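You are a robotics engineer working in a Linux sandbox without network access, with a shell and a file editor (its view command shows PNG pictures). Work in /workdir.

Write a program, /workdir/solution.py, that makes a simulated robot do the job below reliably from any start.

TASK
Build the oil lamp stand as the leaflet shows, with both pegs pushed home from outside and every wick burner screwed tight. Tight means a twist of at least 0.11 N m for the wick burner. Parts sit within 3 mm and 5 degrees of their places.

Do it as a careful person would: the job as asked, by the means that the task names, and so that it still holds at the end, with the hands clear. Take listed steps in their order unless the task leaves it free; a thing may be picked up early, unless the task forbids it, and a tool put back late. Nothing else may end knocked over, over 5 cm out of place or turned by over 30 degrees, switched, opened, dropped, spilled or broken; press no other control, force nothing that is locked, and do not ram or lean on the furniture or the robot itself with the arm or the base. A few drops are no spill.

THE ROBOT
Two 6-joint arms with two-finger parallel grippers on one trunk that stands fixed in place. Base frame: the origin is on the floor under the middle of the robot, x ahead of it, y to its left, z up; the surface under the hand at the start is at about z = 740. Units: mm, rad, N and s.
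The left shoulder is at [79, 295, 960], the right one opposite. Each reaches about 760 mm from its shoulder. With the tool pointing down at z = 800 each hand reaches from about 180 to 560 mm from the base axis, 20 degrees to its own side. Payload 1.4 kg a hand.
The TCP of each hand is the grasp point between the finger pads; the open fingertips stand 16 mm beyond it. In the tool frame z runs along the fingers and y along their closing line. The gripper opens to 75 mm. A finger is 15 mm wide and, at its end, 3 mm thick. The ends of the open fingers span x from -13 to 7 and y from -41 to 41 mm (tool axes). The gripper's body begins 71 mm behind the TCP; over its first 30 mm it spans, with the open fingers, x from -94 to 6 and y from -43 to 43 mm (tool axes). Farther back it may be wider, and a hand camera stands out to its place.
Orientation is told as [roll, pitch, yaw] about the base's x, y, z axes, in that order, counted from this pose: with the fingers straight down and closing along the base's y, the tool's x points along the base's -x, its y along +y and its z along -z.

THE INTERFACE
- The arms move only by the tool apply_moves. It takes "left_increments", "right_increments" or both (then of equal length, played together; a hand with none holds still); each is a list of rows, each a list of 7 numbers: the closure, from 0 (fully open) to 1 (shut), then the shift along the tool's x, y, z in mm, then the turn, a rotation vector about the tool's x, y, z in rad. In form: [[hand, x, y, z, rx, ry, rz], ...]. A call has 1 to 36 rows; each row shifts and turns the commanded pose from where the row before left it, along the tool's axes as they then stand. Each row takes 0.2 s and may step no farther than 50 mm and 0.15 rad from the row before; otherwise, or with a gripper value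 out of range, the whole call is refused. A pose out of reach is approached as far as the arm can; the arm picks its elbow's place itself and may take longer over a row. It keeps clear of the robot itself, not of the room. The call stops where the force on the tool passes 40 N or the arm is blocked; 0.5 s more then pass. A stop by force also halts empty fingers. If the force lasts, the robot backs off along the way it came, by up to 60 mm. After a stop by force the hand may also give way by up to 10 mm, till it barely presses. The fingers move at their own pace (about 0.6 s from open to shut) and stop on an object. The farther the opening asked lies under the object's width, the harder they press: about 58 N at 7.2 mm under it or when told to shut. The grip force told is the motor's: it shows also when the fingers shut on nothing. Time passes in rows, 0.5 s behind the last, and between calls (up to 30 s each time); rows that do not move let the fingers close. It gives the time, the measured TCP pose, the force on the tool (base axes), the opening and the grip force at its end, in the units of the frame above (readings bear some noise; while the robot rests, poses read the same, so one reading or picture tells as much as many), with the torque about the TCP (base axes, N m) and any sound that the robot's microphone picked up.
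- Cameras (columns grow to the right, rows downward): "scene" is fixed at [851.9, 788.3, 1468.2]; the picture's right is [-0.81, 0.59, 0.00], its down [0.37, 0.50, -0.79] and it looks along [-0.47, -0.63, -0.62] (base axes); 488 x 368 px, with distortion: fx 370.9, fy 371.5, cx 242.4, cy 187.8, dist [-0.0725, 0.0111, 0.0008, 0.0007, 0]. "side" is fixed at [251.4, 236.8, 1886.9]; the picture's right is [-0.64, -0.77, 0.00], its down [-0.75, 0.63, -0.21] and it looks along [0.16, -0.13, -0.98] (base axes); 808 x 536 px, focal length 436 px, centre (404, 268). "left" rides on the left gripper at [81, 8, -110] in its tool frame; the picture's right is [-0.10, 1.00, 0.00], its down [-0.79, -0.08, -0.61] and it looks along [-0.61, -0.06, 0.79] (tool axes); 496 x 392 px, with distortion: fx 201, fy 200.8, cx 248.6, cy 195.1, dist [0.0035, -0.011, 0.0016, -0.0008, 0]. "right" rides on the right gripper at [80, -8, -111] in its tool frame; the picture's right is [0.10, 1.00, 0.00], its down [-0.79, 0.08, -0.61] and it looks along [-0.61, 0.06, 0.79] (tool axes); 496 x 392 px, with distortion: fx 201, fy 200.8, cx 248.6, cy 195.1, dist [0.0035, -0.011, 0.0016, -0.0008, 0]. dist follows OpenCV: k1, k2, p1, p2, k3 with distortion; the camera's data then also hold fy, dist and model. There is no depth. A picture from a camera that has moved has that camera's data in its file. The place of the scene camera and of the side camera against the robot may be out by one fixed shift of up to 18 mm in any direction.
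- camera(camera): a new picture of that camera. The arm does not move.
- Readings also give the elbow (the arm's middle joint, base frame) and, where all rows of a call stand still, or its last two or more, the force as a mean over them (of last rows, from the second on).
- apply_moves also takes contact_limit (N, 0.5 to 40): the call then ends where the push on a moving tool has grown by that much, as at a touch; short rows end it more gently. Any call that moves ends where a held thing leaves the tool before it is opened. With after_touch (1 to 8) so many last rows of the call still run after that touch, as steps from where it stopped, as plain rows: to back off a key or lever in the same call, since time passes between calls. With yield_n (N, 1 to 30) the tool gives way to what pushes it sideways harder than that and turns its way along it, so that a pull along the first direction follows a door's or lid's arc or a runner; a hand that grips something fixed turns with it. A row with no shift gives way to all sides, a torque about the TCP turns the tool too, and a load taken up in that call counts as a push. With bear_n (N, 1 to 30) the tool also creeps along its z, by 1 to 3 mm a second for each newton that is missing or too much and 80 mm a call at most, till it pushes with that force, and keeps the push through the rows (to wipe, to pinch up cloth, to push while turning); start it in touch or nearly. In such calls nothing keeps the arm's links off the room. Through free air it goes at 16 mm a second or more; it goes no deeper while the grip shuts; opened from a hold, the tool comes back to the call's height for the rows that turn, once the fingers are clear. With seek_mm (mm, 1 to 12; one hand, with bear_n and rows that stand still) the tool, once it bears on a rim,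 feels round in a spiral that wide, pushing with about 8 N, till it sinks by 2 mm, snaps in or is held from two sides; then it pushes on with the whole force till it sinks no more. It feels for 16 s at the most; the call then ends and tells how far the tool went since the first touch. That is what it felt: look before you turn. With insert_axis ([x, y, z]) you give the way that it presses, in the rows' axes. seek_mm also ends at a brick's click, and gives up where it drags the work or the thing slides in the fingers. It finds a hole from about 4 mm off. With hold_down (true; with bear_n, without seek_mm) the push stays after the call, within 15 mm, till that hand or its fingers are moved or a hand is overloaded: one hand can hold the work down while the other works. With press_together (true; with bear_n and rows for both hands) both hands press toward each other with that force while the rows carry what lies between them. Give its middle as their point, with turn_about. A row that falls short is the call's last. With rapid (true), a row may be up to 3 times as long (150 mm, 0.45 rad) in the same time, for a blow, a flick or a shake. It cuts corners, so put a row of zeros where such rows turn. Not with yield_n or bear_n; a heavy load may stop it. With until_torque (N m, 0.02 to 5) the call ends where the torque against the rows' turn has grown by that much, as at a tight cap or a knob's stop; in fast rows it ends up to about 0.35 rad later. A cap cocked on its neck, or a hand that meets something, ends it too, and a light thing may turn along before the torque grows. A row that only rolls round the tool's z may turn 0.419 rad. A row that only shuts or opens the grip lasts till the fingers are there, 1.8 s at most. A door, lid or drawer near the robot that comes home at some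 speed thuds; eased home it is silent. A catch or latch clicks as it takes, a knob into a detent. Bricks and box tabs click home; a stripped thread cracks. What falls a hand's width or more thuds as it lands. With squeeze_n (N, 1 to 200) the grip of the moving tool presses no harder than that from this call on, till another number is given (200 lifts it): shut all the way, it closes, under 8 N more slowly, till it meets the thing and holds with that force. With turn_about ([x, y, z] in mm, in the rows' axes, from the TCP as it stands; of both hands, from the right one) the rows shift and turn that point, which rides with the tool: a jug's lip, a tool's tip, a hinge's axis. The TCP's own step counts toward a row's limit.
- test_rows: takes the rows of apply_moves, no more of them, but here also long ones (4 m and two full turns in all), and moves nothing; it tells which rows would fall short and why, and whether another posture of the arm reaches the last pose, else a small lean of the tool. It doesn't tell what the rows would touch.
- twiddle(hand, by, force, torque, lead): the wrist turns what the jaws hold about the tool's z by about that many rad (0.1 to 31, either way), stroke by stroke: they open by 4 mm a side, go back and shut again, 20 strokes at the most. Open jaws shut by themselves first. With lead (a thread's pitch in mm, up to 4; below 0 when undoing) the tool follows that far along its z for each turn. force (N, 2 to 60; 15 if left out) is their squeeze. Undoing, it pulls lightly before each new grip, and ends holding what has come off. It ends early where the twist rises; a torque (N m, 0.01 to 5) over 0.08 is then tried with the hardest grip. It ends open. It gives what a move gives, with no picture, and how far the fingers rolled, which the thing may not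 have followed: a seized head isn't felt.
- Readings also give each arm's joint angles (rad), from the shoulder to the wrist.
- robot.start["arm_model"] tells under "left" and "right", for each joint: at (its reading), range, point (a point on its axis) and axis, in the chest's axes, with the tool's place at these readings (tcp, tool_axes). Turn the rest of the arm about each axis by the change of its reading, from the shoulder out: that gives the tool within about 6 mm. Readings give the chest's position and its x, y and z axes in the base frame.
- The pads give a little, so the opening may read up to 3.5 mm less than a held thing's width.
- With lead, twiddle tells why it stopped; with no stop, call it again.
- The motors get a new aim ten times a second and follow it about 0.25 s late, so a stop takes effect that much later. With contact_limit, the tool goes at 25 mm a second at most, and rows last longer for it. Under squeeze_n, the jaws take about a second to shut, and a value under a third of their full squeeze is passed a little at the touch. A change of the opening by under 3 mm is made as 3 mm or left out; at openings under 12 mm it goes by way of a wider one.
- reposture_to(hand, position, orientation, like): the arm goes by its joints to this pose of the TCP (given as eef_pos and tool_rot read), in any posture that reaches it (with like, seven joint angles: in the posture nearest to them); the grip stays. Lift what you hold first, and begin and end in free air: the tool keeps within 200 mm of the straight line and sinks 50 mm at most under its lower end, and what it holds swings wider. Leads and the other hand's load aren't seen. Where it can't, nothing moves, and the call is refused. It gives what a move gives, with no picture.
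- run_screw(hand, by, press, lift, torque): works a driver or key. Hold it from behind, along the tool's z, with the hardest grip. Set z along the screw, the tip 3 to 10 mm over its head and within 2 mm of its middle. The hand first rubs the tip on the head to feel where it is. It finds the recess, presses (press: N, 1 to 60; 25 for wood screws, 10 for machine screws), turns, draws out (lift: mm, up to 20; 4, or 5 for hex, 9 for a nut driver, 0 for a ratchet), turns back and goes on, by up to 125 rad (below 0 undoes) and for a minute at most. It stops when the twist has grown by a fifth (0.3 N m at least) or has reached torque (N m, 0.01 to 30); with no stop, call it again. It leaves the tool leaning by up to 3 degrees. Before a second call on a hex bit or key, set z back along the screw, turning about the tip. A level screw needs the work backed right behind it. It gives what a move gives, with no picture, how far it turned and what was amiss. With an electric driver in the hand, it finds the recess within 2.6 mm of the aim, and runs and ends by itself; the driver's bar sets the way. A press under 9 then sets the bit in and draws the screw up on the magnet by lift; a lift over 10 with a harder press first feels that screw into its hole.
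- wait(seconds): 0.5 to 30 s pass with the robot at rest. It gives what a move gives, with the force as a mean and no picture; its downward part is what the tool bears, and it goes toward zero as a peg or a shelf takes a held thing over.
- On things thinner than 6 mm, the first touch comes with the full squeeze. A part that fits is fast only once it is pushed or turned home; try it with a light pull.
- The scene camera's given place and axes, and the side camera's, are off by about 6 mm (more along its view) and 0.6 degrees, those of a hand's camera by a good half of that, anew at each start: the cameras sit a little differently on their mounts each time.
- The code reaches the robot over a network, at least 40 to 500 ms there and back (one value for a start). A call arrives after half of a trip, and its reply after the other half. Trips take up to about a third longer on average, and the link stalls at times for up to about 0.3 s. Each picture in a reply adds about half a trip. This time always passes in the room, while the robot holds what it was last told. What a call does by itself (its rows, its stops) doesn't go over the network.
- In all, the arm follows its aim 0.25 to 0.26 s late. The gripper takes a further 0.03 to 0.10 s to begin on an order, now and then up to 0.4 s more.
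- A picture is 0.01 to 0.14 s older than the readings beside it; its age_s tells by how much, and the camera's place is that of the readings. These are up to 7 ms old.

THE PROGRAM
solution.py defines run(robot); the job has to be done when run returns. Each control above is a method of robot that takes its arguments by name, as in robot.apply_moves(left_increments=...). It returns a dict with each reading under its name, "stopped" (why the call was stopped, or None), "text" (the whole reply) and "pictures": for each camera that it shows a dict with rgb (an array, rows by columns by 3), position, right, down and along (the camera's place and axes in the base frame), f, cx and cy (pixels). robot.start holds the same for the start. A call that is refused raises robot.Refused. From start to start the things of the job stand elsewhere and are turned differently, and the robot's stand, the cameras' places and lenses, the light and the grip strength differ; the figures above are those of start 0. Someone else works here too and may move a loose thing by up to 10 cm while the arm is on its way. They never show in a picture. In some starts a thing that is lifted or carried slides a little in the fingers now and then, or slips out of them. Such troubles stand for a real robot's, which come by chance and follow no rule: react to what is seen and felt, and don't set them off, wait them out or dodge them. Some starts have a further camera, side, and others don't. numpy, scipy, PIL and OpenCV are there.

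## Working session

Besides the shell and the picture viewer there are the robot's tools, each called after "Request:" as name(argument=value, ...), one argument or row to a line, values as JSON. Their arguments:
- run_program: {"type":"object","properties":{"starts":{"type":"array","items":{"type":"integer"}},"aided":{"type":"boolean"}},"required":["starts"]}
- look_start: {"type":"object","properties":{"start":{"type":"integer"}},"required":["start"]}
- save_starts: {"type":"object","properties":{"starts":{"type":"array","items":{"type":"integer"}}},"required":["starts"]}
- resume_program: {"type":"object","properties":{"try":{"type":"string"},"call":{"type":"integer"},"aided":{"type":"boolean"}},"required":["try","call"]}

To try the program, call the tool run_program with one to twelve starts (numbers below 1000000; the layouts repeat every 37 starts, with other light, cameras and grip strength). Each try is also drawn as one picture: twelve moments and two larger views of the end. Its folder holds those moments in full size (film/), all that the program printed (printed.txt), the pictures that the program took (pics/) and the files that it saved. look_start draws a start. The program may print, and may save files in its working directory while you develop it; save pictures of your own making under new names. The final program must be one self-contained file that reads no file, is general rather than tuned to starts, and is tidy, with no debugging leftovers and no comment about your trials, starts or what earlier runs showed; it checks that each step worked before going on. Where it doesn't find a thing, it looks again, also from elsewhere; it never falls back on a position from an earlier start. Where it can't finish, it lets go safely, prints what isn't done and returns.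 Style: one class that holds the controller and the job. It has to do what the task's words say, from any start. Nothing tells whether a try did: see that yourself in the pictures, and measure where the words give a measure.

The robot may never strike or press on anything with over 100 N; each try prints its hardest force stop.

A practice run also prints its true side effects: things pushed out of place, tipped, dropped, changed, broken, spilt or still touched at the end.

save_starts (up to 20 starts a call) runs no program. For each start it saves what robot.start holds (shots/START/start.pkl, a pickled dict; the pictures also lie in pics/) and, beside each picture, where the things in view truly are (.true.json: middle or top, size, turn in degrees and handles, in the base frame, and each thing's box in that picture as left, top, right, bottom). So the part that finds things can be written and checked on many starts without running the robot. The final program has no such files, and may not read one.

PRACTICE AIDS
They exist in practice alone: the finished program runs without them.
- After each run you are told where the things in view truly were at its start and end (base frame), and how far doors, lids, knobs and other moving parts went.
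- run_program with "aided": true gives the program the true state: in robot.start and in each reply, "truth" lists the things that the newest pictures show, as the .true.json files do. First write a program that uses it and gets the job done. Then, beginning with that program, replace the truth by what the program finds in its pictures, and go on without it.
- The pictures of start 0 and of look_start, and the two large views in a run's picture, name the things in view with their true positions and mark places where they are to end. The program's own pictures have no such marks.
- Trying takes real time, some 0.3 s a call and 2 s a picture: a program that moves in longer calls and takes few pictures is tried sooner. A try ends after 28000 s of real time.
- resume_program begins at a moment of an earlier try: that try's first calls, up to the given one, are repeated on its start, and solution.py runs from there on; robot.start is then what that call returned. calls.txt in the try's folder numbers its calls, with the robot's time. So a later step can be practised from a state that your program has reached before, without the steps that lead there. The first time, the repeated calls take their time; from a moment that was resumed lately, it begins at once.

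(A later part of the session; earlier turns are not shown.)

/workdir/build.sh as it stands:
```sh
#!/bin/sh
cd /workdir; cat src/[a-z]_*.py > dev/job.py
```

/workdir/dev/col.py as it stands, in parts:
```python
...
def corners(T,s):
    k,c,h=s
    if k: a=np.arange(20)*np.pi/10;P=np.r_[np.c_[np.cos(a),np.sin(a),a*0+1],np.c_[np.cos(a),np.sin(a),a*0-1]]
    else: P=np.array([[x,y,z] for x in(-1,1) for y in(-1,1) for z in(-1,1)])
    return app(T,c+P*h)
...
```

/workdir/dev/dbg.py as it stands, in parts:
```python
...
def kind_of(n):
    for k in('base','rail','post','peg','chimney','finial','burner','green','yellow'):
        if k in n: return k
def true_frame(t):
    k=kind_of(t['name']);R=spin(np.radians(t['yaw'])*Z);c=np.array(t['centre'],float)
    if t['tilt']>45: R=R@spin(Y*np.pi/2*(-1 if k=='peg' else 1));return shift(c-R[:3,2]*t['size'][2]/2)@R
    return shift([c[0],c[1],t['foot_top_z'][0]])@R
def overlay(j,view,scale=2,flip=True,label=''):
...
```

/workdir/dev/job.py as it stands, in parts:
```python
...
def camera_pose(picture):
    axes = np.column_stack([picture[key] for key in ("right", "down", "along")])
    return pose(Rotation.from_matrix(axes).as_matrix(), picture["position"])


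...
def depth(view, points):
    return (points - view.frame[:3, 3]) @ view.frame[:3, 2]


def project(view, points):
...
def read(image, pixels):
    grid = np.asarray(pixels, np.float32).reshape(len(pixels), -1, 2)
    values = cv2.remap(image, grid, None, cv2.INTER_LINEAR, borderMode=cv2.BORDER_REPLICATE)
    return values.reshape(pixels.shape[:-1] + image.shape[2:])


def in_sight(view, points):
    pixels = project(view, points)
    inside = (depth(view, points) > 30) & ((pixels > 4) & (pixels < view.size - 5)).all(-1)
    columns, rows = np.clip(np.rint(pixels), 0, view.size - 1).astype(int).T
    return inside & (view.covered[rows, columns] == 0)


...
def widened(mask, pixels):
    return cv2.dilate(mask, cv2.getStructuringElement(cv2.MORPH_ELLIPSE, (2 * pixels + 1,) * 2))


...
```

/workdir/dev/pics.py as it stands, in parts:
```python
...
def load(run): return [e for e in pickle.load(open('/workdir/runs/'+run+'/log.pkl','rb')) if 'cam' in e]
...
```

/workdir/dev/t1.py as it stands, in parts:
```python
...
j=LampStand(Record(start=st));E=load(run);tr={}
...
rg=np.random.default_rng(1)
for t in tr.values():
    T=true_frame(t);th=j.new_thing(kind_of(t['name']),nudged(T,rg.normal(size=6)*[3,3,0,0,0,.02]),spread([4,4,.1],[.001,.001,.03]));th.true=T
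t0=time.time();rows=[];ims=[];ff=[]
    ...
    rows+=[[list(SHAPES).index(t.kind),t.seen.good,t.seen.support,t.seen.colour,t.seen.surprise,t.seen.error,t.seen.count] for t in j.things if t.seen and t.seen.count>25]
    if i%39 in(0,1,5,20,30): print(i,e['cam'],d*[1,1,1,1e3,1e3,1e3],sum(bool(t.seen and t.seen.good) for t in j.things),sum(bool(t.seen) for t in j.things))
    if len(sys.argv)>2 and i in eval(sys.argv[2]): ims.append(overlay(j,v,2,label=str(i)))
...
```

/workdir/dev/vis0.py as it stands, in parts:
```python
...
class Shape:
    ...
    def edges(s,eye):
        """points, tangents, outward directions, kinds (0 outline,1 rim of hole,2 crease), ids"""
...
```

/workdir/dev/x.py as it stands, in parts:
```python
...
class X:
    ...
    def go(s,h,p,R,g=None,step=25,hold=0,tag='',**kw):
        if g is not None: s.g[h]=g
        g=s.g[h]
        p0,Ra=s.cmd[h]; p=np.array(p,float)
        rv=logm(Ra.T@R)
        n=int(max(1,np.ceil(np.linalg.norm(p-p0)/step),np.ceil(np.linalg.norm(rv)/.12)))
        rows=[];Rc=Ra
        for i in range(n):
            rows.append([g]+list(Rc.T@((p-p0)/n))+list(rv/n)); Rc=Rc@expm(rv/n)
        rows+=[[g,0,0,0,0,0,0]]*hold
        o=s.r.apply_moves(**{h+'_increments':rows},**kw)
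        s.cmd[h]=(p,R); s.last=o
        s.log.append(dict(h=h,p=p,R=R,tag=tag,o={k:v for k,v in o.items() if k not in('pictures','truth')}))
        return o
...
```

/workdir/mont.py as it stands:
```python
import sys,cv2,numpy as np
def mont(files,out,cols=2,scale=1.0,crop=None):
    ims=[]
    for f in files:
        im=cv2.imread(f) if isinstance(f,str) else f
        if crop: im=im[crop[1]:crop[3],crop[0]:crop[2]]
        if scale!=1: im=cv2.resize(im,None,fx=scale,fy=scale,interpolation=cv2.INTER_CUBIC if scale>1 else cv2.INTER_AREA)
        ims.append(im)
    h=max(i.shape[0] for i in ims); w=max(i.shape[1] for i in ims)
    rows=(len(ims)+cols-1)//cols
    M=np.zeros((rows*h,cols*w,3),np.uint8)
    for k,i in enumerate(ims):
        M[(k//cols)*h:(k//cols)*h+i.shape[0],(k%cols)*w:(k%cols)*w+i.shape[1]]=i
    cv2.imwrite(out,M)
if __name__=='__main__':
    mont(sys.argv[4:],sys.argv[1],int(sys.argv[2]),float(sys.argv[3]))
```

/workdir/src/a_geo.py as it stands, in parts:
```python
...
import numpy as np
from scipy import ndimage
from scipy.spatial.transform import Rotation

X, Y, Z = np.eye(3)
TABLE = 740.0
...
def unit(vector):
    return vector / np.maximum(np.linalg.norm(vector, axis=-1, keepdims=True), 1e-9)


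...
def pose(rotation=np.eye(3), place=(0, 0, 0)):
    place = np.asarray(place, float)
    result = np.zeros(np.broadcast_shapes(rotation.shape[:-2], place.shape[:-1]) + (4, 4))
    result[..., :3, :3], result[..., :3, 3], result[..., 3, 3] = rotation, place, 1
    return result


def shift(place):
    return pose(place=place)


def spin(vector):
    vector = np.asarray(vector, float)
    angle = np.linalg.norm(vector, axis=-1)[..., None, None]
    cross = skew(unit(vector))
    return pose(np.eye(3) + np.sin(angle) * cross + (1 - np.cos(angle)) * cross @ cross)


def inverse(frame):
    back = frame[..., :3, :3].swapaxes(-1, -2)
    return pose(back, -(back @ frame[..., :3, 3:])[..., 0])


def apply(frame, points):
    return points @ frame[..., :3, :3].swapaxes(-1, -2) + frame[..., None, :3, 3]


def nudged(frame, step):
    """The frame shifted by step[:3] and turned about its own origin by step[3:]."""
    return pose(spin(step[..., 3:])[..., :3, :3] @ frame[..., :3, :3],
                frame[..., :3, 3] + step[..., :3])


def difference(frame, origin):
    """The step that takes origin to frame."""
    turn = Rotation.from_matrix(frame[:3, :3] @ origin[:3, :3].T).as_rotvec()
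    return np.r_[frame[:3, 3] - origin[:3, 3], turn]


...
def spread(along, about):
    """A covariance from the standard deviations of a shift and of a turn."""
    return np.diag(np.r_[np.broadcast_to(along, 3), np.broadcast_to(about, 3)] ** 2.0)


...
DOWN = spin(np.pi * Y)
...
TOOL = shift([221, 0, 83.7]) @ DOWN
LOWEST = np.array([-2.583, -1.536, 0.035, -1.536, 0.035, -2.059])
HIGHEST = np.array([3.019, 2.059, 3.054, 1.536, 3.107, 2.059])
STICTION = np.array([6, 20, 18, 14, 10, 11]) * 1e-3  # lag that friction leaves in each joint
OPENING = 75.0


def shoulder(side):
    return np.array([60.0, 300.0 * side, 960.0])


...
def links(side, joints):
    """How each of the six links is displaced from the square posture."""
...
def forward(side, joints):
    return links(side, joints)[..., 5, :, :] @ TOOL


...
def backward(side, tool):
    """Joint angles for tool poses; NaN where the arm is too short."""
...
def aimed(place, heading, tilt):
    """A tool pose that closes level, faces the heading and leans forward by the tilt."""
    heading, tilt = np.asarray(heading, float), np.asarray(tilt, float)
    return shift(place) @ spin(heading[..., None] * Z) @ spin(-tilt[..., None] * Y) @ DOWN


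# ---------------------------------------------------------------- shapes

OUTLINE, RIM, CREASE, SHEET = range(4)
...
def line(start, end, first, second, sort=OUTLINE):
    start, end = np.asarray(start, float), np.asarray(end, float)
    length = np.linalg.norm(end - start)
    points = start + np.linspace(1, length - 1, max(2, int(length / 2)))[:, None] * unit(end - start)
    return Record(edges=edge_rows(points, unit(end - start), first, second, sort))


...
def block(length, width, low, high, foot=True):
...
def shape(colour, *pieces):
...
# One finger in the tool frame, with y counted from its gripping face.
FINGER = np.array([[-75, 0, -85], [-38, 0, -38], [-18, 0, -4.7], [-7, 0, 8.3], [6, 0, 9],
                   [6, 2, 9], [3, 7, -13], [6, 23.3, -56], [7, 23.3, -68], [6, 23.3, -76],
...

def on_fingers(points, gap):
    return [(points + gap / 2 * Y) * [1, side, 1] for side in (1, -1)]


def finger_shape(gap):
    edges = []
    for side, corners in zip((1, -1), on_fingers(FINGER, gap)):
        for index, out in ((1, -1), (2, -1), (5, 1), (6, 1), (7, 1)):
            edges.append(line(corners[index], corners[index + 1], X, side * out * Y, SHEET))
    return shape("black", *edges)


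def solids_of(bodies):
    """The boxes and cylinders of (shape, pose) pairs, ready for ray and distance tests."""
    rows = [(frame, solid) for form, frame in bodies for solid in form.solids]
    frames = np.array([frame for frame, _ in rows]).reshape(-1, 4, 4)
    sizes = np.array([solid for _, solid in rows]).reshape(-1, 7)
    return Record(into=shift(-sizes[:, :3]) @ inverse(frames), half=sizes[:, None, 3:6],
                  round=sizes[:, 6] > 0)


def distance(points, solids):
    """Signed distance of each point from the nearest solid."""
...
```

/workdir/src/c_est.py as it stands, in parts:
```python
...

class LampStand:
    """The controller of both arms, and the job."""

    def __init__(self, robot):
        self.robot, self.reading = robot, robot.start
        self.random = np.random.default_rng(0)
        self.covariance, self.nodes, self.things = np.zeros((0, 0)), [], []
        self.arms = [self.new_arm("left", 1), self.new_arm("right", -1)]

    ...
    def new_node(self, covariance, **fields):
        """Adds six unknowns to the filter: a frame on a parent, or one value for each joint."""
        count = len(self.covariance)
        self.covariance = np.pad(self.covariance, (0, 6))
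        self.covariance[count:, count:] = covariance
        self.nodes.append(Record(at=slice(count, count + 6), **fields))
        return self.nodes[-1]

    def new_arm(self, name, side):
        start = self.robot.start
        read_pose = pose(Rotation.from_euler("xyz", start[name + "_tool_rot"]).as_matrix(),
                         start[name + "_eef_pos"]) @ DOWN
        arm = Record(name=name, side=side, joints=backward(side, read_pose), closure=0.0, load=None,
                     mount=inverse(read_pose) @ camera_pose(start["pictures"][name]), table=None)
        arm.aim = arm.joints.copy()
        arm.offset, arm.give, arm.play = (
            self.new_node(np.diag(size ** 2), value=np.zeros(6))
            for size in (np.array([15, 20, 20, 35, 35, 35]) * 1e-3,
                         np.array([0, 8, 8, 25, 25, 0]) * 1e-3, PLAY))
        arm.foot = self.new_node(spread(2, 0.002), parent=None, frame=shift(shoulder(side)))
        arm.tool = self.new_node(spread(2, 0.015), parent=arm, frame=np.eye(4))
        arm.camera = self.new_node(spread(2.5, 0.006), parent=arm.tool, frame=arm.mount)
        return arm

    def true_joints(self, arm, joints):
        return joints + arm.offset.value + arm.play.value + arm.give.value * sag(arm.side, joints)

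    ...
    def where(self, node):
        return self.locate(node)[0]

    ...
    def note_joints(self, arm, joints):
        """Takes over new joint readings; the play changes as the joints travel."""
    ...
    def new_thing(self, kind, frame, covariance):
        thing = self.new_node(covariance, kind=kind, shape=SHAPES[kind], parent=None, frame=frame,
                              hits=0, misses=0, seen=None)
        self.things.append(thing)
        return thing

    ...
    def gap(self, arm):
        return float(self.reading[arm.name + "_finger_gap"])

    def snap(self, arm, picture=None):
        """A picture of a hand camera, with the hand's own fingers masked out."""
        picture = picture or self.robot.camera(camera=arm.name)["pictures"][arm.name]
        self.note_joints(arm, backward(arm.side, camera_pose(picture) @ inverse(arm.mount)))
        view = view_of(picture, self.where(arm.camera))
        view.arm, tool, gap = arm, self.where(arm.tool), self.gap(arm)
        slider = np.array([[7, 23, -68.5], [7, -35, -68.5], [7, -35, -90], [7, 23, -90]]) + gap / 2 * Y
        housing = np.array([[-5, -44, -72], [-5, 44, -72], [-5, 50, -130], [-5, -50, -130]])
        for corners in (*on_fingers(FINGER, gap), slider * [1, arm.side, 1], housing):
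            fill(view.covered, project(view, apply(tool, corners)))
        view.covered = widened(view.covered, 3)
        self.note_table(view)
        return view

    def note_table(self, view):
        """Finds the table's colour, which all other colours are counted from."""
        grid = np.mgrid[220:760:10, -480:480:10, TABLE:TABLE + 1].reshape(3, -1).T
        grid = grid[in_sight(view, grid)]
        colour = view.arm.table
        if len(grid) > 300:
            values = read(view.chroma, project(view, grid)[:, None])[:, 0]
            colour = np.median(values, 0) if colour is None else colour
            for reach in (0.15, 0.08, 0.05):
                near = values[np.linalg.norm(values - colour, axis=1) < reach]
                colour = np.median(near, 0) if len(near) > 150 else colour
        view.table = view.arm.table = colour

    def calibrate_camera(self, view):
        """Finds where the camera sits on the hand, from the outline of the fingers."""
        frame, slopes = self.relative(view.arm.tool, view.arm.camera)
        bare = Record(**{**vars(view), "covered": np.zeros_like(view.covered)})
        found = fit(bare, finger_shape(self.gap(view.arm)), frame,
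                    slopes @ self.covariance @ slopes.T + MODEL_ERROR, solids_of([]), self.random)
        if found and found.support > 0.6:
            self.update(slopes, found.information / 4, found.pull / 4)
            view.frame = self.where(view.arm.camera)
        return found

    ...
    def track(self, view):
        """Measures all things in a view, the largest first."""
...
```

View /workdir/v/b.png

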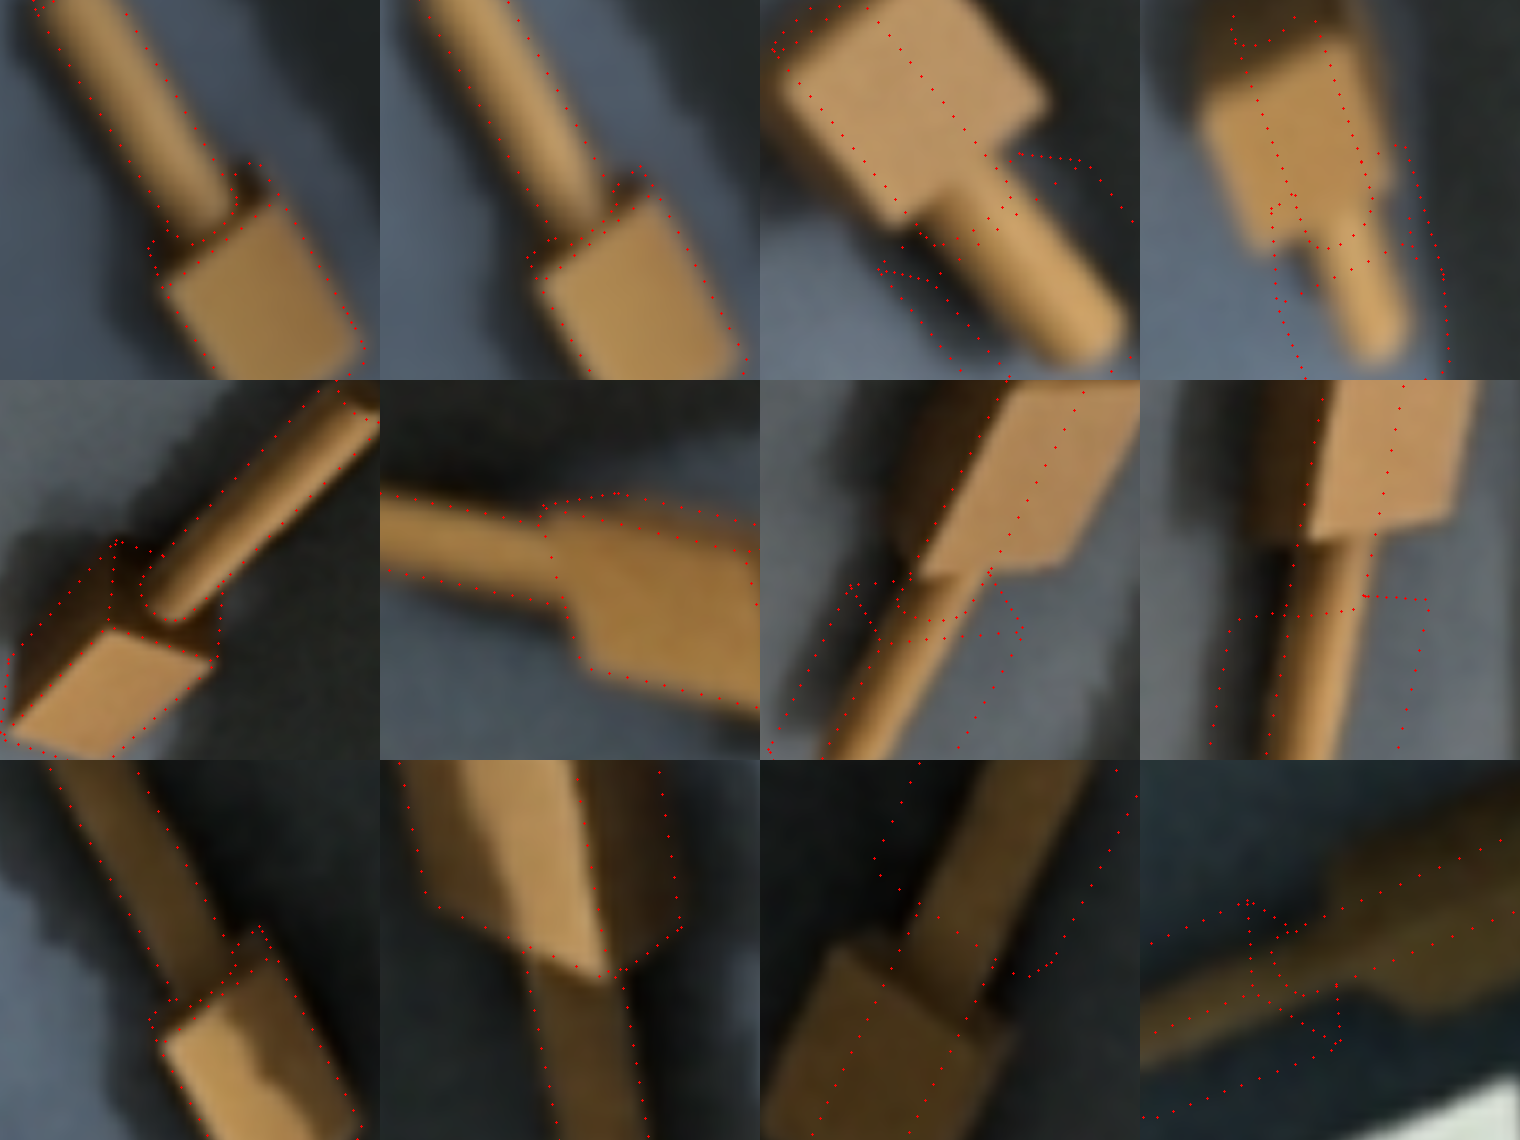

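```bash
cd /workdir; python - <<'E'
s=open('src/a_geo.py').read()
a=s.index("FINGER = np.array");b=s.index("def on_fingers")
s=s[:a]+'''FINGER = np.array([[-75, 0, -60], [-34.9, 1, -20.6], [-19.2, 0, -2.2], [-7.9, -0.4, 9.2],
                   [6, -0.4, 10.3], [6, 2.1, 9.8], [6, 6.4, -15.2], [5.8, 15.6, -36.3],
                   [7, 22.9, -57.7], [7.3, 22.6, -68.1], [-4, 19, -82], [-50, 19, -85]])


'''+s[b:]
s=s.replace('''        for index, out in ((1, -1), (2, -1), (5, 1), (6, 1), (7, 1)):
            edges.append(line(corners[index], corners[index + 1], X, side * out * Y, SHEET))
''','''        for index, out in ((1, -Y), (2, -Y), (4, Z), (5, Y), (6, Y), (7, Y), (8, Y)):
            edges.append(line(corners[index], corners[index + 1], X, out * [1, side, 1], SHEET))
''')
open('src/a_geo.py','w').write(s)
s=open('src/c_est.py').read()
s=s.replace("self.new_node(spread(2.5, 0.006), parent=arm.tool","self.new_node(spread([2, 1.5, 3.5], 0.005), parent=arm.tool")
s=s.replace("arm.foot = self.new_node(spread(2, 0.002)","arm.foot = self.new_node(spread(4, 0.002)")
s=s.replace("np.array([15, 20, 20, 35, 35, 35])","np.array([12, 12, 12, 40, 40, 40])").replace("np.array([0, 8, 8, 25, 25, 0])","np.array([0, 10, 8, 35, 20, 0])")
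open('src/c_est.py','w').write(s)
s=open('dev/dbg.py').read()
s+='''
def truth_of(s):
    import json
    T=json.load(open(f'/workdir/shots/{s%37}/pics/000_scene.true.json'))['things'];out=[];n=0
    for t in T:
        F=true_frame(t);k=kind_of(t['name'])
        if k=='peg':
            n+=1
            if n==2: F=F@shift(52*Z)@spin(np.pi*X)
        out.append((k,F))
    return out
'''
open('dev/dbg.py','w').write(s)
s=open('dev/t1.py').read()
s=s.replace("for t in tr.values():\n    T=true_frame(t);th=j.new_thing(kind_of(t['name']),","for k,T in truth_of(s):\n    th=j.new_thing(k,")
s=s.replace("if i%39 in(0,1,5,20,30): print(i,e['cam'],","if i%39 in(0,5,20,30): print(i,v.table,")
open('dev/t1.py','w').write(s)
E
./build.sh; python dev/t1.py 007_start35 "(5,45)"; python dev/t1.py 007_start2 | tail -11
```

```text
0 [-0.14  0.11] [ -1.95   7.3    3.39  -6.47 -32.49 -69.29] 10 10
5 [-0.14  0.11] [ 0.57  1.36 -0.91 11.01 -1.    4.48] 8 8
20 [-0.14  0.11] [-0.37 -0.13  0.37 -3.22  0.73 -3.85] 10 10
30 [-0.14  0.11] [ 0.63  0.45 -0.33 -0.28 -1.1   2.45] 8 9
39 [-0.06 -0.01] [ -0.25   1.01  -5.48  -4.83 -61.94 -23.81] 7 9
44 [-0.07 -0.01] [ 0.4   0.63  0.32  1.05 -4.88  2.9 ] 7 10
59 [-0.06 -0.01] [ 0.15 -0.08 -0.19 -0.57  0.31  1.45] 7 11
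69 [-0.07  0.  ] [ 0.5   0.1  -0.34  0.62 -2.63 -2.94] 6 9
time 0.1337871001316951 finger [0.87 0.22 0.49]
base 78 good 0.99 sup [0.9  0.97] col [0.43 0.84] surp [0.8  3.24] err 0.21 [[1.2, -0.4, 0.0]]
rail 76 good 0.87 sup [0.9  0.98] col [0.13 0.55] surp [0.8  4.62] err 0.21 [[1.4, -1.1, 0.2]]
post 76 good 0.82 sup [0.79 0.88] col [0.26 0.84] surp [0.19 1.07] err 0.35 [[0.9, -0.6, -0.1], [1.1, -0.7, -0.1]]
peg 65 good 0.83 sup [0.73 0.85] col [0.26 0.92] surp [0.09 0.23] err 0.37 [[1.0, -0.6, -0.0], [0.9, -0.5, 0.0]]
green 89 good 1.00 sup [0.67 0.79] col [0.67 0.74] surp [0.07 0.36] err 0.47 [[0.7, -0.7, -0.2], [0.1, -0.3, -0.1]]
yellow 102 good 1.00 sup [0.77 0.85] col [0.64 0.73] surp [0.11 0.53] err 0.38 [[2.0, -0.1, 0.1], [1.6, -1.1, 0.2]]
burner 33 good 0.97 sup [0.78 0.84] col [0.36 0.73] surp [0.09 0.28] err 0.36 [[1.1, -0.3, -0.0]]
chimney 117 good 0.55 sup [0.58 0.76] col [0.   0.55] surp [0.1  1.27] err 0.44 [[1.1, 0.0, 0.0], [1.0, -0.3, 0.1], [0.7, 0.5, 0.0], [-0.4, 0.1, -0.0]]
finial 25 good 0.96 sup [0.9  0.94] col [0.68 0.76] surp [0.21 0.97] err 0.18 [[0.7, -0.7, 0.0]]
[-3.39  1.07 -5.94 -2.26 -5.39 -0.19] [ -4.42 -11.5    6.5  -20.99 -14.34 -58.15] [  0.   -13.19   2.28 -51.1  -20.62   0.  ] [ 1.14  0.02 -0.13  1.61 -3.21  7.34] [-3.51 -2.06 -2.23]
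[-6.01 -2.56  1.75  0.86 -0.98  3.27] [  1.82 -14.82   7.97 -63.1   23.35  12.93] [  0.   -14.88   3.79 -37.81 -17.28   0.  ] [ 1.95  0.36  1.54 -3.06  2.64  1.91] [-12.41   1.27   1.33]
base 78 good 1.00 sup [0.91 0.99] col [0.96 0.99] surp [0.68 3.51] err 0.21 [[-0.5, -0.8, -0.1]]
rail 78 good 1.00 sup [0.89 0.97] col [0.87 0.97] surp [1.3  5.43] err 0.26 [[-0.5, -0.5, 0.1]]
post 93 good 0.98 sup [0.69 0.81] col [0.89 0.95] surp [0.18 0.85] err 0.40 [[0.0, -0.6, -0.2], [-0.2, -0.7, -0.1]]
peg 73 good 1.00 sup [0.61 0.75] col [0.59 0.86] surp [0.08 0.6 ] err 0.41 [[-1.2, -1.3, 0.0], [-0.9, -1.0, 0.0]]
green 42 good 0.81 sup [0.42 0.76] col [0.61 0.74] surp [0.06 4.44] err 0.50 [[-0.8, -0.8, -0.0], [-0.2, 3.1, -0.0]]
yellow 74 good 0.97 sup [0.71 0.84] col [0.57 0.77] surp [0.12 0.86] err 0.42 [[0.3, -0.1, 0.1], [-0.1, -0.9, 0.2]]
burner 23 good 1.00 sup [0.8  0.84] col [0.53 0.63] surp [0.09 0.44] err 0.34 [[-1.4, -1.0, 0.0]]
chimney 129 good 0.82 sup [0.41 0.67] col [0.67 1.  ] surp [0.04 0.31] err 0.51 [[-0.0, -1.4, -0.1], [-0.7, 1.7, 0.0], [-1.2, 0.6, -0.0], [-1.9, 0.6, -0.0]]
finial 12 good 1.00 sup [0.87 0.89] col [0.94 0.95] surp [0.08 0.66] err 0.21 [[0.7, -0.8, 0.0]]
[ 0.68  0.11 -4.16  0.48  3.15 -1.2 ] [-1.69 -5.39  7.08 55.92 22.45 23.58] [  0.    -4.94  -4.02 -43.56  -4.15   0.  ] [ 1.46 -0.75 -0.69 -0.69  2.97 -4.47] [13.27 -3.11 -4.77]
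[-4.1   2.19 -0.67  0.61 -4.92 -2.95] [  4.5   -8.8    7.75 -32.58  12.2  -12.3 ] [  0.   -14.44  -2.76 -34.45  -7.98   0.  ] [ 1.11 -0.25  0.47  2.55 -6.87 -1.74] [-5.59 -0.56  1.45]
```

View /workdir/v/a.png

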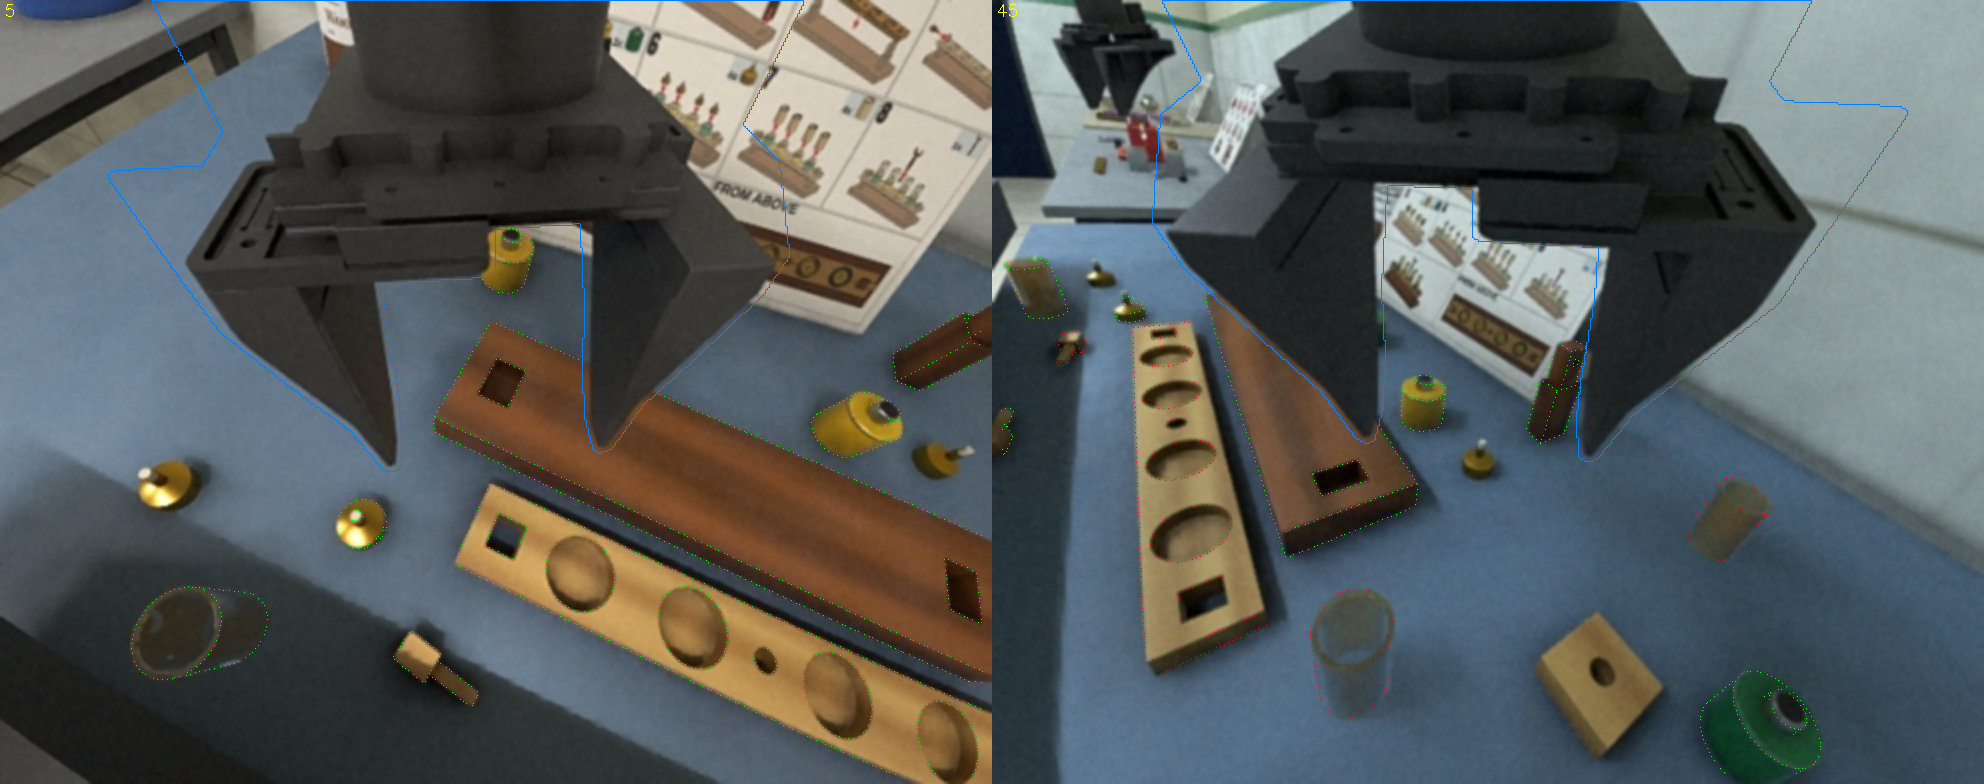

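```bash
cd /workdir; python - <<'E'
s=open('src/c_est.py').read()
a=s.index("    def note_table");b=s.index("    def calibrate_camera")
s=s[:a]+'''    def note_table(self, view):
        """Finds the blue of the table, which all other colours are counted from."""
        grid = np.mgrid[220:760:10, -480:480:10, TABLE:TABLE + 1].reshape(3, -1).T
        values = read(view.chroma, project(view, grid)[:, None])[:, 0]
        values = values[in_sight(view, grid) & (values[:, 1] - values[:, 0] > 0.14)]
        if len(values) > 150:
            view.arm.table = np.median(values, 0)
        view.table = view.arm.table

'''+s[b:]
s=s.replace('''mount=inverse(read_pose) @ camera_pose(start["pictures"][name]), table=None)
        arm.aim = arm.joints.copy()''','''mount=inverse(read_pose) @ camera_pose(start["pictures"][name]),
                     table=np.float32([-0.15, 0.09]), lead=np.array([-STICTION, STICTION]))
        arm.aim = arm.joints.copy()''')
s=s.replace("arm.foot = self.new_node(spread(4, 0.002)","arm.foot = self.new_node(spread(5, 0.002)")
s=s.replace("        self.arms = [self","        self.clutter = None\n        self.arms = [self")
s=s.replace('''        view.covered = widened(view.covered, 3)
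''','''        other = self.other(arm)
        for *centre, radius in np.column_stack(self.balls(other, other.joints, self.gap(other))):
            away = depth(view, np.array(centre))
            if away > 40:
                cv2.circle(view.covered, np.rint(project(view, np.array(centre))).astype(int).tolist(),
                           int((radius + 6) * view.focal[0] / away), 1, -1)
        view.covered = widened(view.covered, 3)
''')
s=s.replace('''class LampStand:''','''class Setback(Exception):
    """A step did not go as planned."""


class LampStand:''')
s=s.replace('''        start = self.robot.start
        read_pose = pose(Rotation.from_euler("xyz", start[name + "_tool_rot"]).as_matrix(),
                         start[name + "_eef_pos"]) @ DOWN
''','''        read_pose = self.read_pose(name)
''').replace('camera_pose(start["pictures"][name])','camera_pose(self.reading["pictures"][name])')
s+='''    def look(self, arm):
        view = self.snap(arm)
        self.track(view)
        return view

'''
open('src/c_est.py','w').write(s)
s=open('src/a_geo.py').read()
s=s.replace('''def solids_of(''','''def finger_skin():
    """Points on the surface of one finger, as centres and radii."""
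    heights, far, thick = np.array([[10, 4, -3, -11, -20, -30, -41, -54, -66],
                                    [-7, -13, -20, -27, -34, -42, -53, -70, -88],
                                    [2.5, 3.5, 4.5, 6, 9, 13, 17, 22, 23]])
    points = [(6 + (back - 6) * share, out * (wide * (1 - share) + 2.5 * share), z, 0)
              for z, back, wide in zip(heights, far, thick)
              for share in np.linspace(0, 1, 2 + int(-back / 14)) for out in (0, 1)]
    return np.array(points)


FINGER_SKIN = finger_skin()
# Balls that enclose the hand (tool frame) and the links (square posture): centre and radius.
HAND_BALLS = np.array([*itertools.product((-82, -56, -32, -6), (-33, -11, 11, 33), [-84], [17]),
                       *itertools.product([-44], [0], (-115, -145, -175), [37]),
                       *itertools.product((5, 30, 55), [0], [-138], [13]), (98, 0, -133, 27)])
LINK_BALLS = {1: np.array([[20, 0, 90, 50], [20, 0, 180, 50], [20, 0, 264, 55]]),
              2: np.array([[75, 0, 324, 45], [140, 0, 324, 42], [205, 0, 324, 42]]),
              3: np.array([[265, 0, 324, 45], [265, 0, 270, 42], [335, 0, 250, 48]])}
TRUNK = [(shape("black", block(340, 800, 828, 895)), shift([-8, 0, 0]))]


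def solids_of(''')
open('src/a_geo.py','w').write(s)
E
cat > src/d_mov.py <<'E'
    # ------------------------------------------------------------ reach and clearance

    def other(self, arm):
        return self.arms[arm is self.arms[0]]

    def reach(self, arm, tools, spare=0.03):
        """The joint readings that truly put the tool at these poses; NaN where none do."""
        foot = arm.foot.frame @ shift(-shoulder(arm.side))
        true = backward(arm.side, inverse(foot) @ tools @ inverse(arm.tool.frame))
        joints = true - arm.offset.value - arm.play.value
        for _ in range(2):
            joints = joints + true - self.true_joints(arm, joints)
        inside = ((joints > LOWEST + spare) & (joints < HIGHEST - spare)).all(-1)
        return np.where((inside & (joints[..., 2] > 0.38 + 2 * spare))[..., None], joints, np.nan)

    def frames(self, arm, joints):
        """The true displacement of the links, and the true pose of the tool."""
        foot = arm.foot.frame @ shift(-shoulder(arm.side))
        frames = foot @ links(arm.side, self.true_joints(arm, joints))
        return frames, frames[..., 5, :, :] @ TOOL @ arm.tool.frame

    def balls(self, arm, joints, gap, load=None):
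        """Centres and radii of balls that cover the arm, and what it carries."""
        frames, tool = self.frames(arm, joints)
        hand = [np.column_stack([points, FINGER_SKIN[:, 3]])
                for points in on_fingers(FINGER_SKIN[:, :3], gap)] + [HAND_BALLS]
        if load:
            hand.append(np.pad(apply(load.frame, load.shape.skin), ((0, 0), (0, 1))))
        groups = [(tool, np.concatenate(hand))]
        groups += [(frames[..., index, :, :], rows) for index, rows in LINK_BALLS.items()]
        return (np.concatenate([apply(frame, rows[:, :3]) for frame, rows in groups], -2),
                np.concatenate([rows[:, 3] for _, rows in groups]))

    def bodies(self, *but):
        return [(thing.shape, self.where(thing)) for thing in self.things if thing not in but]

    def clearance(self, arm, joints, gap, solids, load=None):
        """For each posture, the least room between the arm and anything else."""
        centres, radii = self.balls(arm, joints, gap, load)
        points = centres.reshape(-1, 3)
        room = np.minimum(distance(points, solids), points[:, 2] - TABLE + 2)
        if self.clutter is not None:
            cells = (points - CLUTTER_CORNER) / CLUTTER_CELL
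            room = np.minimum(room, ndimage.map_coordinates(self.clutter, cells.T, order=1, cval=99))
        return (room.reshape(centres.shape[:-1]) - radii).min(-1)

    def obstacles(self, arm):
        """All that a moving arm has to keep off: the things, the trunk and the other arm."""
        other = self.other(arm)
        centres, radii = self.balls(other, other.joints, self.gap(other))
        limbs = [(Record(solids=[np.r_[centre, [radius + 15] * 3, 1]]), np.eye(4))
                 for centre, radius in zip(centres, radii) if radius > 25]
        return solids_of(self.bodies(arm.load) + TRUNK + limbs)

    def route(self, arm, goal, gap):
        """Postures that lead the arm to a goal, clear of everything."""
        solids, ends = self.obstacles(arm), np.array([arm.joints, goal])
        tools = self.frames(arm, ends)[1]
        inward = unit((shoulder(arm.side) - tools[:, :3, 3]) * [1, 1, 0])
        moves = [shift(up * Z + back * inward) @ tools
                 for up in (25, 60, 110, 170, 240) for back in (0, 50, 120, 200)]
        swings = self.random.uniform(*np.sort(ends[:, 0]) + [-0.3, 0.3], 40) * -arm.side
        places = shoulder(arm.side) + apply(spin(swings[:, None] * Z), self.random.uniform(
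            [[220, 0, -60]], [[520, 0, 160]], (40, 1, 3)))[:, 0]
        moves.append(aimed(places, swings, self.random.uniform(0, 0.9, 40)))
        stops = self.reach(arm, np.concatenate(moves))
        stops = stops[np.isfinite(stops[:, 0])]
        margin = 22.0
        stops = np.concatenate([ends, stops[self.clearance(arm, stops, gap, solids, arm.load) > 8]])
        tight = np.minimum(self.clearance(arm, ends, gap, solids, arm.load) - 2, margin)
        costs = np.linalg.norm((stops[:, None] - stops) * SWEEP, axis=-1) + 15
        checked = {}
        for least in (margin, 8.0):
            open_costs = costs.copy()
            for _ in range(120):
                before = csgraph.dijkstra(open_costs, indices=1, return_predecessors=True)[1]
                if before[0] < 0:
                    break
                way = [0]
                while way[-1] != 1:
                    way.append(before[way[-1]])
                for leg in zip(way, way[1:]):
                    if leg not in checked:
                        postures = np.linspace(*stops[list(leg)], int(costs[leg] / 10) + 2)
                        away = np.linalg.norm((postures[:, None] - ends) * SWEEP, axis=-1)
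                        checked[leg] = (self.clearance(arm, postures, gap, solids, arm.load),
                                        (tight + 0.15 * away).min(1))
                    room, allowed = checked[leg]
                    if (room < np.minimum(allowed, least)).any():
                        open_costs[leg] = open_costs[leg[::-1]] = np.inf
                        break
                else:
                    return stops[way]
        raise Setback("no clear way for the %s arm" % arm.name)

    # ------------------------------------------------------------ moving

    def read_pose(self, name):
        turn = Rotation.from_euler("xyz", self.reading[name + "_tool_rot"]).as_matrix()
        return pose(turn, self.reading[name + "_eef_pos"]) @ DOWN

    def take(self, reply):
        self.reading = reply
        for arm in self.arms:
            joints = backward(arm.side, self.read_pose(arm.name))
            told = np.delete(reply[arm.name + "_joint angles"], 2)
            self.note_joints(arm, joints if np.abs(joints - told).max() < 0.003 else told)
        return reply

    def send(self, aims, **options):
        """Plays lists of commanded postures, one list for each arm that is to move."""
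        paths = [np.vstack([arm.aim, path]) for arm, path in aims]
        while True:
            rows = [rows_between(forward(arm.side, path)) for (arm, _), path in zip(aims, paths)]
            long = np.flatnonzero(np.max([np.linalg.norm(each.reshape(-1, 2, 3), axis=2) / [48, 0.145]
                                          for each in rows], (0, 2)) > 1)
            if not len(long):
                break
            paths = [np.insert(path, long + 1, (path[long] + path[long + 1]) / 2, 0) for path in paths]
        for first in range(0, len(rows[0]), 36):
            for (arm, _), path, each in zip(aims, paths, rows):
                options[arm.name + "_increments"] = [[arm.closure, *row]
                                                     for row in each[first:first + 36].tolist()]
                arm.aim = path[:first + 37][-1]
            if self.take(self.robot.apply_moves(**options))["stopped"]:
                break
        return self.reading

    def with_lead(self, arm, path):
        """Commands that make the joints follow a path although they stick."""
        pull, result = np.zeros(6), []
        for step, joints in zip(np.diff(path, axis=0, prepend=[arm.joints]), path):
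            pull = np.clip(pull + step / 0.0012, -1, 1)
            result.append(joints + arm.lead.mean(0) + pull * (arm.lead[1] - arm.lead[0]) / 2)
        arm.pull = pull
        return np.clip(result, LOWEST + 0.003, HIGHEST - 0.003)

    def follow(self, ways, pace, learn=True):
        """Moves arms together along lists of postures, at so many mm a row at most."""
        marks = [np.r_[0, np.cumsum(np.linalg.norm(np.diff(way, axis=0) * SWEEP, axis=1) + 1e-6)]
                 for _, way in ways]
        count = int(1.5 * max(mark[-1] for mark in marks) / pace) + 2
        time = np.linspace(0, 1, count + 1)[1:]
        share = np.r_[time * time * (3 - 2 * time), 1]
        aims = [(arm, self.with_lead(arm, np.column_stack(
            [np.interp(share * mark[-1], mark, column) for column in np.transpose(way)])))
            for (arm, way), mark in zip(ways, marks)]
        if self.send(aims)["stopped"]:
            for arm, _ in ways:
                self.relax(arm)
            raise Setback("the arm met something")
        for arm, way in ways:
            short = np.clip(way[-1] - arm.joints, -0.008, 0.008) * learn
            arm.lead = arm.lead + 0.5 * short * [arm.pull < -0.9, arm.pull > 0.9]
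            arm.lead = np.clip(arm.lead, [-2 * STICTION, 0 * STICTION], [0 * STICTION, 2 * STICTION])

    def relax(self, arm):
        """Commands the arm to be just where it is, after a call that changed its command."""
        arm.aim = arm.joints + arm.lead.mean(0)
        tool = forward(arm.side, arm.aim)
        self.take(self.robot.reposture_to(
            hand=arm.name, position=tool[:3, 3].tolist(), like=np.insert(arm.aim, 2, 0).tolist(),
            orientation=Rotation.from_matrix((tool @ DOWN)[:3, :3]).as_euler("xyz").tolist()))

    def straight(self, arm, tool):
        """Postures that take the tool on a straight line to a pose."""
        start = self.where(arm.tool)
        step = difference(tool, start)
        count = int(np.linalg.norm(step * [1, 1, 1, 150, 150, 150]) / 8) + 2
        way = self.reach(arm, nudged(start, np.linspace(0, 1, count)[1:, None] * step), spare=0.0)
        if np.isnan(way).any():
            raise Setback("out of the %s arm's reach" % arm.name)
        return np.vstack([arm.joints, way])

    def glide(self, arm, tool, pace=12.0, learn=True):
        self.follow([(arm, self.straight(arm, tool))], pace, learn)

    def travel(self, arm, tool, gap=None):
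        goal = self.reach(arm, tool, spare=0.0)
        if np.isnan(goal).any():
            raise Setback("out of the %s arm's reach" % arm.name)
        way = self.route(arm, goal, max(self.gap(arm), gap or 0))
        if gap is not None:
            arm.closure = 1 - gap / OPENING
        self.follow([(arm, way)], 35.0)

    def miss(self, arm, tool, point=np.eye(4)):
        """The step that a point on the tool still has to make for the tool to be at a pose."""
        return difference(tool @ point, self.where(arm.tool) @ point)

    def settle(self, arm, tool, tolerance, point=np.eye(4), tries=4):
        """Corrects the tool's pose until the readings put a point on it within a tolerance."""
        for _ in range(tries):
            if np.linalg.norm(self.miss(arm, tool, point) * [1, 1, 0.5, 40, 40, 40]) < tolerance:
                return True
            self.glide(arm, tool)
        return False

    def fingers(self, arm, gap, **options):
        arm.closure = float(np.clip(1 - gap / OPENING, 0, 1))
        self.send([(arm, [arm.aim] * 4)], **options)

E
python - <<'E'
s=open('/workdir/src/a_geo.py').read()
s=s.replace("from scipy import ndimage\n","from scipy import ndimage\nfrom scipy.sparse import csgraph\n")
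s=s.replace("OPENING = 75.0\n","SWEEP = np.array([450, 450, 400, 250, 200, 130])  # about how far the hand goes for one radian\nOPENING = 75.0\n")
s=s.replace('''# ---------------------------------------------------------------- shapes''','''def rows_between(tools):
    """The shifts and turns, in the tool's axes, from each of these poses to the next."""
    steps = inverse(tools[:-1]) @ tools[1:]
    return np.column_stack([steps[:, :3, 3], Rotation.from_matrix(steps[:, :3, :3]).as_rotvec()])


# ---------------------------------------------------------------- shapes''')
open('/workdir/src/a_geo.py','w').write(s)
E
./build.sh
cat >> dev/dbg.py <<'E'
class Tap:
    """logs all calls"""
    def __init__(s,r): s.r=r;s.start=r.start;s.Refused=r.Refused;s.log=[];s.n=0
    def __getattr__(s,name):
        def f(**k):
            o=getattr(s.r,name)(**k);s.n+=1;s.log.append((name,k,o));return o
        return f
def seed_truth(j,s):
    for k,T in truth_of(s): j.new_thing(k,T,spread([1,1,.1],[.001,.001,.012]))
def startno():
    import os;return int(os.getcwd().split('start')[-1].split('_')[0])
def F(x,n=1): return np.round(np.array(x,float),n).tolist()
def shot(j,v,name,scale=2): cv2.imwrite(name+'.png',overlay(j,v,scale,label=name))
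def warmup(j):
    for a in j.arms:
        v=j.snap(a,j.robot.start['pictures'][a.name]);j.calibrate_camera(v);j.track(v)
    for a in j.arms:
        for p,h,t in(((300,380,980),10,15),((330,200,960),-25,20),((400,330,960),-50,10),((300,400,1000),10,15)):
            j.travel(a,aimed(np.array(p)*[1,a.side,1],np.radians(h)*a.side,np.radians(t)));j.look(a)
E
cat > solution.py <<'E'
import sys;sys.path.insert(0,'/workdir/dev')
from dbg import *
def run(robot):
    j=LampStand(Tap(robot));seed_truth(j,startno());warmup(j);a=j.arms[0];rg=np.random.default_rng(0);L=[]
    T0=aimed([430,230,930],-.2,.3);j.travel(a,T0)
    for i in range(14):
        T=shift(rg.normal(size=3)*(1.5,6,20)[i%3])@T0;e=[]
        for k in range(3): j.glide(a,T);m=j.miss(a,T);e.append(F(m[:3]));L.append(j.reach(a,T)-a.joints)
        print(i,e)
    print('joint err mrad',np.std(L,0)*1e3,'lead',a.lead*1e3)
    # press on the table with shut fingers
    base=j.things[0]
    for tilt,p in((0,[330,300,760]),(.6,[330,300,760])):
        T=aimed(p,0,tilt);j.travel(a,shift(30*Z)@T,0);j.look(a);j.settle(a,T,1);j.look(a)
        for z in(754,751,748,745,742,735,725,715,705):
            j.send([(a,j.with_lead(a,[j.reach(a,aimed(p[:2]+[z],0,tilt))]*3))]);r=j.reading
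            print(z,F(j.where(a.tool)[:3,3]),'f',F(r['left_force']),F(r['left_ft_torque'],2),'dq',F((a.aim-a.joints)*1e3,0),r['stopped'])
            L.append((a.aim,a.joints,r['left_force'],r['left_ft_torque']))
        v=j.look(a);print('seen',F(j.where(a.tool)[:3,3]));j.glide(a,shift(40*Z)@T,learn=False)
    # shelf probe
    j.travel(a,aimed([330,200,850],-.5,0),30)
    for name,f in(('h-90 z760',lambda x:aimed([x,60,755],-1.57,0)),('h-90 t40',lambda x:aimed([x,60,755],-1.57,.7)),('h-30 t-35',lambda x:aimed([x,60,755],-.3,-.6)),('h0 z900',lambda x:aimed([x,100,780],-.3,0))):
        for x in range(300,150,-6):
            q=j.reach(a,f(x))
            if np.isnan(q[0]): print(name,x,'ik');break
            o=robot.test_rows(left_increments=[[a.closure,*rows_between(forward(1,np.array([a.aim,j.reach(a,f(330)),q])))[k].tolist()] for k in(0,1)])
            if 'short' in o['text']:
                c,r=j.balls(Record(**{**vars(a),'offset':Record(value=0),'give':Record(value=0),'play':Record(value=0),'foot':Record(frame=shift(shoulder(1)))}),q,30);d=distance(c,solids_of(TRUNK))-r
                print(name,x,o['text'][:150],'my clearance',F(d.min()),F(c[d.argmin()]),r[d.argmin()]);break
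    pickle.dump(L,open('L.pkl','wb'))
E
```

```text
(no output)
```

Request:
run_program(
  starts=[6],
)

```text
start 6: the program crashed; ended at 191 s after 132 calls; force stops 2, the hardest at 41 N; side effects: none; picture: runs/009_start6/film.png
truly, at the start (base frame, mm): lamp stand base middle [466.0, -29.0, 755.0], turned -92.0 degrees; lamp rail middle [343.0, 33.0, 749.0], turned -85.0 degrees; stand post middle [437.0, 265.0, 796.0], turned 161.0 degrees; locking peg middle [221.0, 91.0, 748.0], turned -78.0 degrees; stand post middle [428.0, -466.0, 796.0], turned 45.0 degrees; locking peg middle [249.0, -48.0, 748.0], turned -78.0 degrees; green oil lamp middle [378.0, 454.0, 766.0], turned -173.0 degrees; glass chimney middle [358.0, 381.0, 771.0], turned -15.0 degrees; yellow oil lamp middle [616.0, 367.0, 766.0], turned -84.0 degrees; glass chimney middle [572.0, 227.0, 771.0], turned -179.0 degrees; yellow oil lamp middle [584.0, 19.0, 766.0], turned -28.0 degrees; glass chimney middle [254.0, -156.0, 771.0], turned -135.0 degrees; green oil lamp middle [306.0, -402.0, 766.0], turned -16.0 degrees; glass chimney middle [463.0, -328.0, 771.0], turned -28.0 degrees; crescent finial middle [566.0, -130.0, 828.0], turned -81.0 degrees; wick burner middle [446.0, 404.0, 757.0], turned 126.0 degrees
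truly, at the end (base frame, mm): lamp stand base middle [466.0, -29.0, 755.0], turned -92.0 degrees; lamp rail middle [343.0, 33.0, 749.0], turned -85.0 degrees; stand post middle [437.0, 265.0, 796.0], turned 160.0 degrees; locking peg middle [221.0, 91.0, 748.0], turned -78.0 degrees; stand post middle [428.0, -466.0, 796.0], turned 45.0 degrees; locking peg middle [249.0, -48.0, 748.0], turned -78.0 degrees; green oil lamp middle [378.0, 454.0, 766.0], turned -173.0 degrees; glass chimney middle [358.0, 381.0, 771.0], turned -15.0 degrees; yellow oil lamp middle [616.0, 367.0, 766.0], turned -84.0 degrees; glass chimney middle [572.0, 227.0, 771.0], turned -179.0 degrees; yellow oil lamp middle [584.0, 19.0, 766.0], turned -28.0 degrees; glass chimney middle [254.0, -156.0, 771.0], turned -135.0 degrees; green oil lamp middle [306.0, -402.0, 766.0], turned -16.0 degrees; glass chimney middle [463.0, -328.0, 771.0], turned -28.0 degrees; crescent finial middle [566.0, -130.0, 828.0], turned -81.0 degrees; wick burner middle [446.0, 404.0, 757.0], turned 126.0 degrees
[7.0, 330.0, 62.0, -417.0, 5.0, 7.0] None
715 [320.0, 299.8, 757.6] f [-0.3, -0.4, 1.2] [0.02, 0.05, 0.01] dq [3.0, 346.0, 42.0, -414.0, -4.0, 2.0] None
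705 [320.9, 300.6, 754.3] f [-2.4, -0.1, 5.3] [0.0, 0.02, 0.02] dq [10.0, 393.0, 36.0, -451.0, 7.0, 7.0] stopped in row 3 (left hand): the force on the tool passed its limit at 40 N (the readings are from after the stop); the commanded pose is now the measured one
seen [321.3, 300.0, 755.0]
h-90 z760 198 left hand would fall short: row 2 (row 2: the arm would meet the robot's body; short by 6.0 mm and 0.0 rad; no clear posture reaches the last pose fro my clearance -22.8 [156.2, 50.2, 840.0] 17.0
h-90 t40 198 left hand would fall short: row 2 (row 2: the arm would meet the robot's body; short by 7.0 mm and 0.0 rad; no clear posture reaches the last pose fro my clearance -21.1 [157.9, 86.9, 845.0] 17.0
  r = _umath_linalg.det(a, signature=signature)
Traceback (most recent call last):
  File "solution.py", line 26, in run
    o=robot.test_rows(left_increments=[[a.closure,*rows_between(forward(1,np.array([a.aim,j.reach(a,f(330)),q])))[k].tolist()] for k in(0,1)])
                                                   ~~~~~~~~~~~~^^^^^^^^^^^^^^^^^^^^^^^^^^^^^^^^^^^^^^^^^^^^^^^^^^
  File "/workdir/dev/job.py", line 166, in rows_between
    return np.column_stack([steps[:, :3, 3], Rotation.from_matrix(steps[:, :3, :3]).as_rotvec()])
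                                             ~~~~~~~~~~~~~~~~~~~~^^^^^^^^^^^^^^^^^^
  File "scipy/spatial/transform/_rotation.pyx", line 1159, in scipy.spatial.transform._rotation.Rotation.from_matrix
numpy.linalg.LinAlgError: SVD did not converge
```

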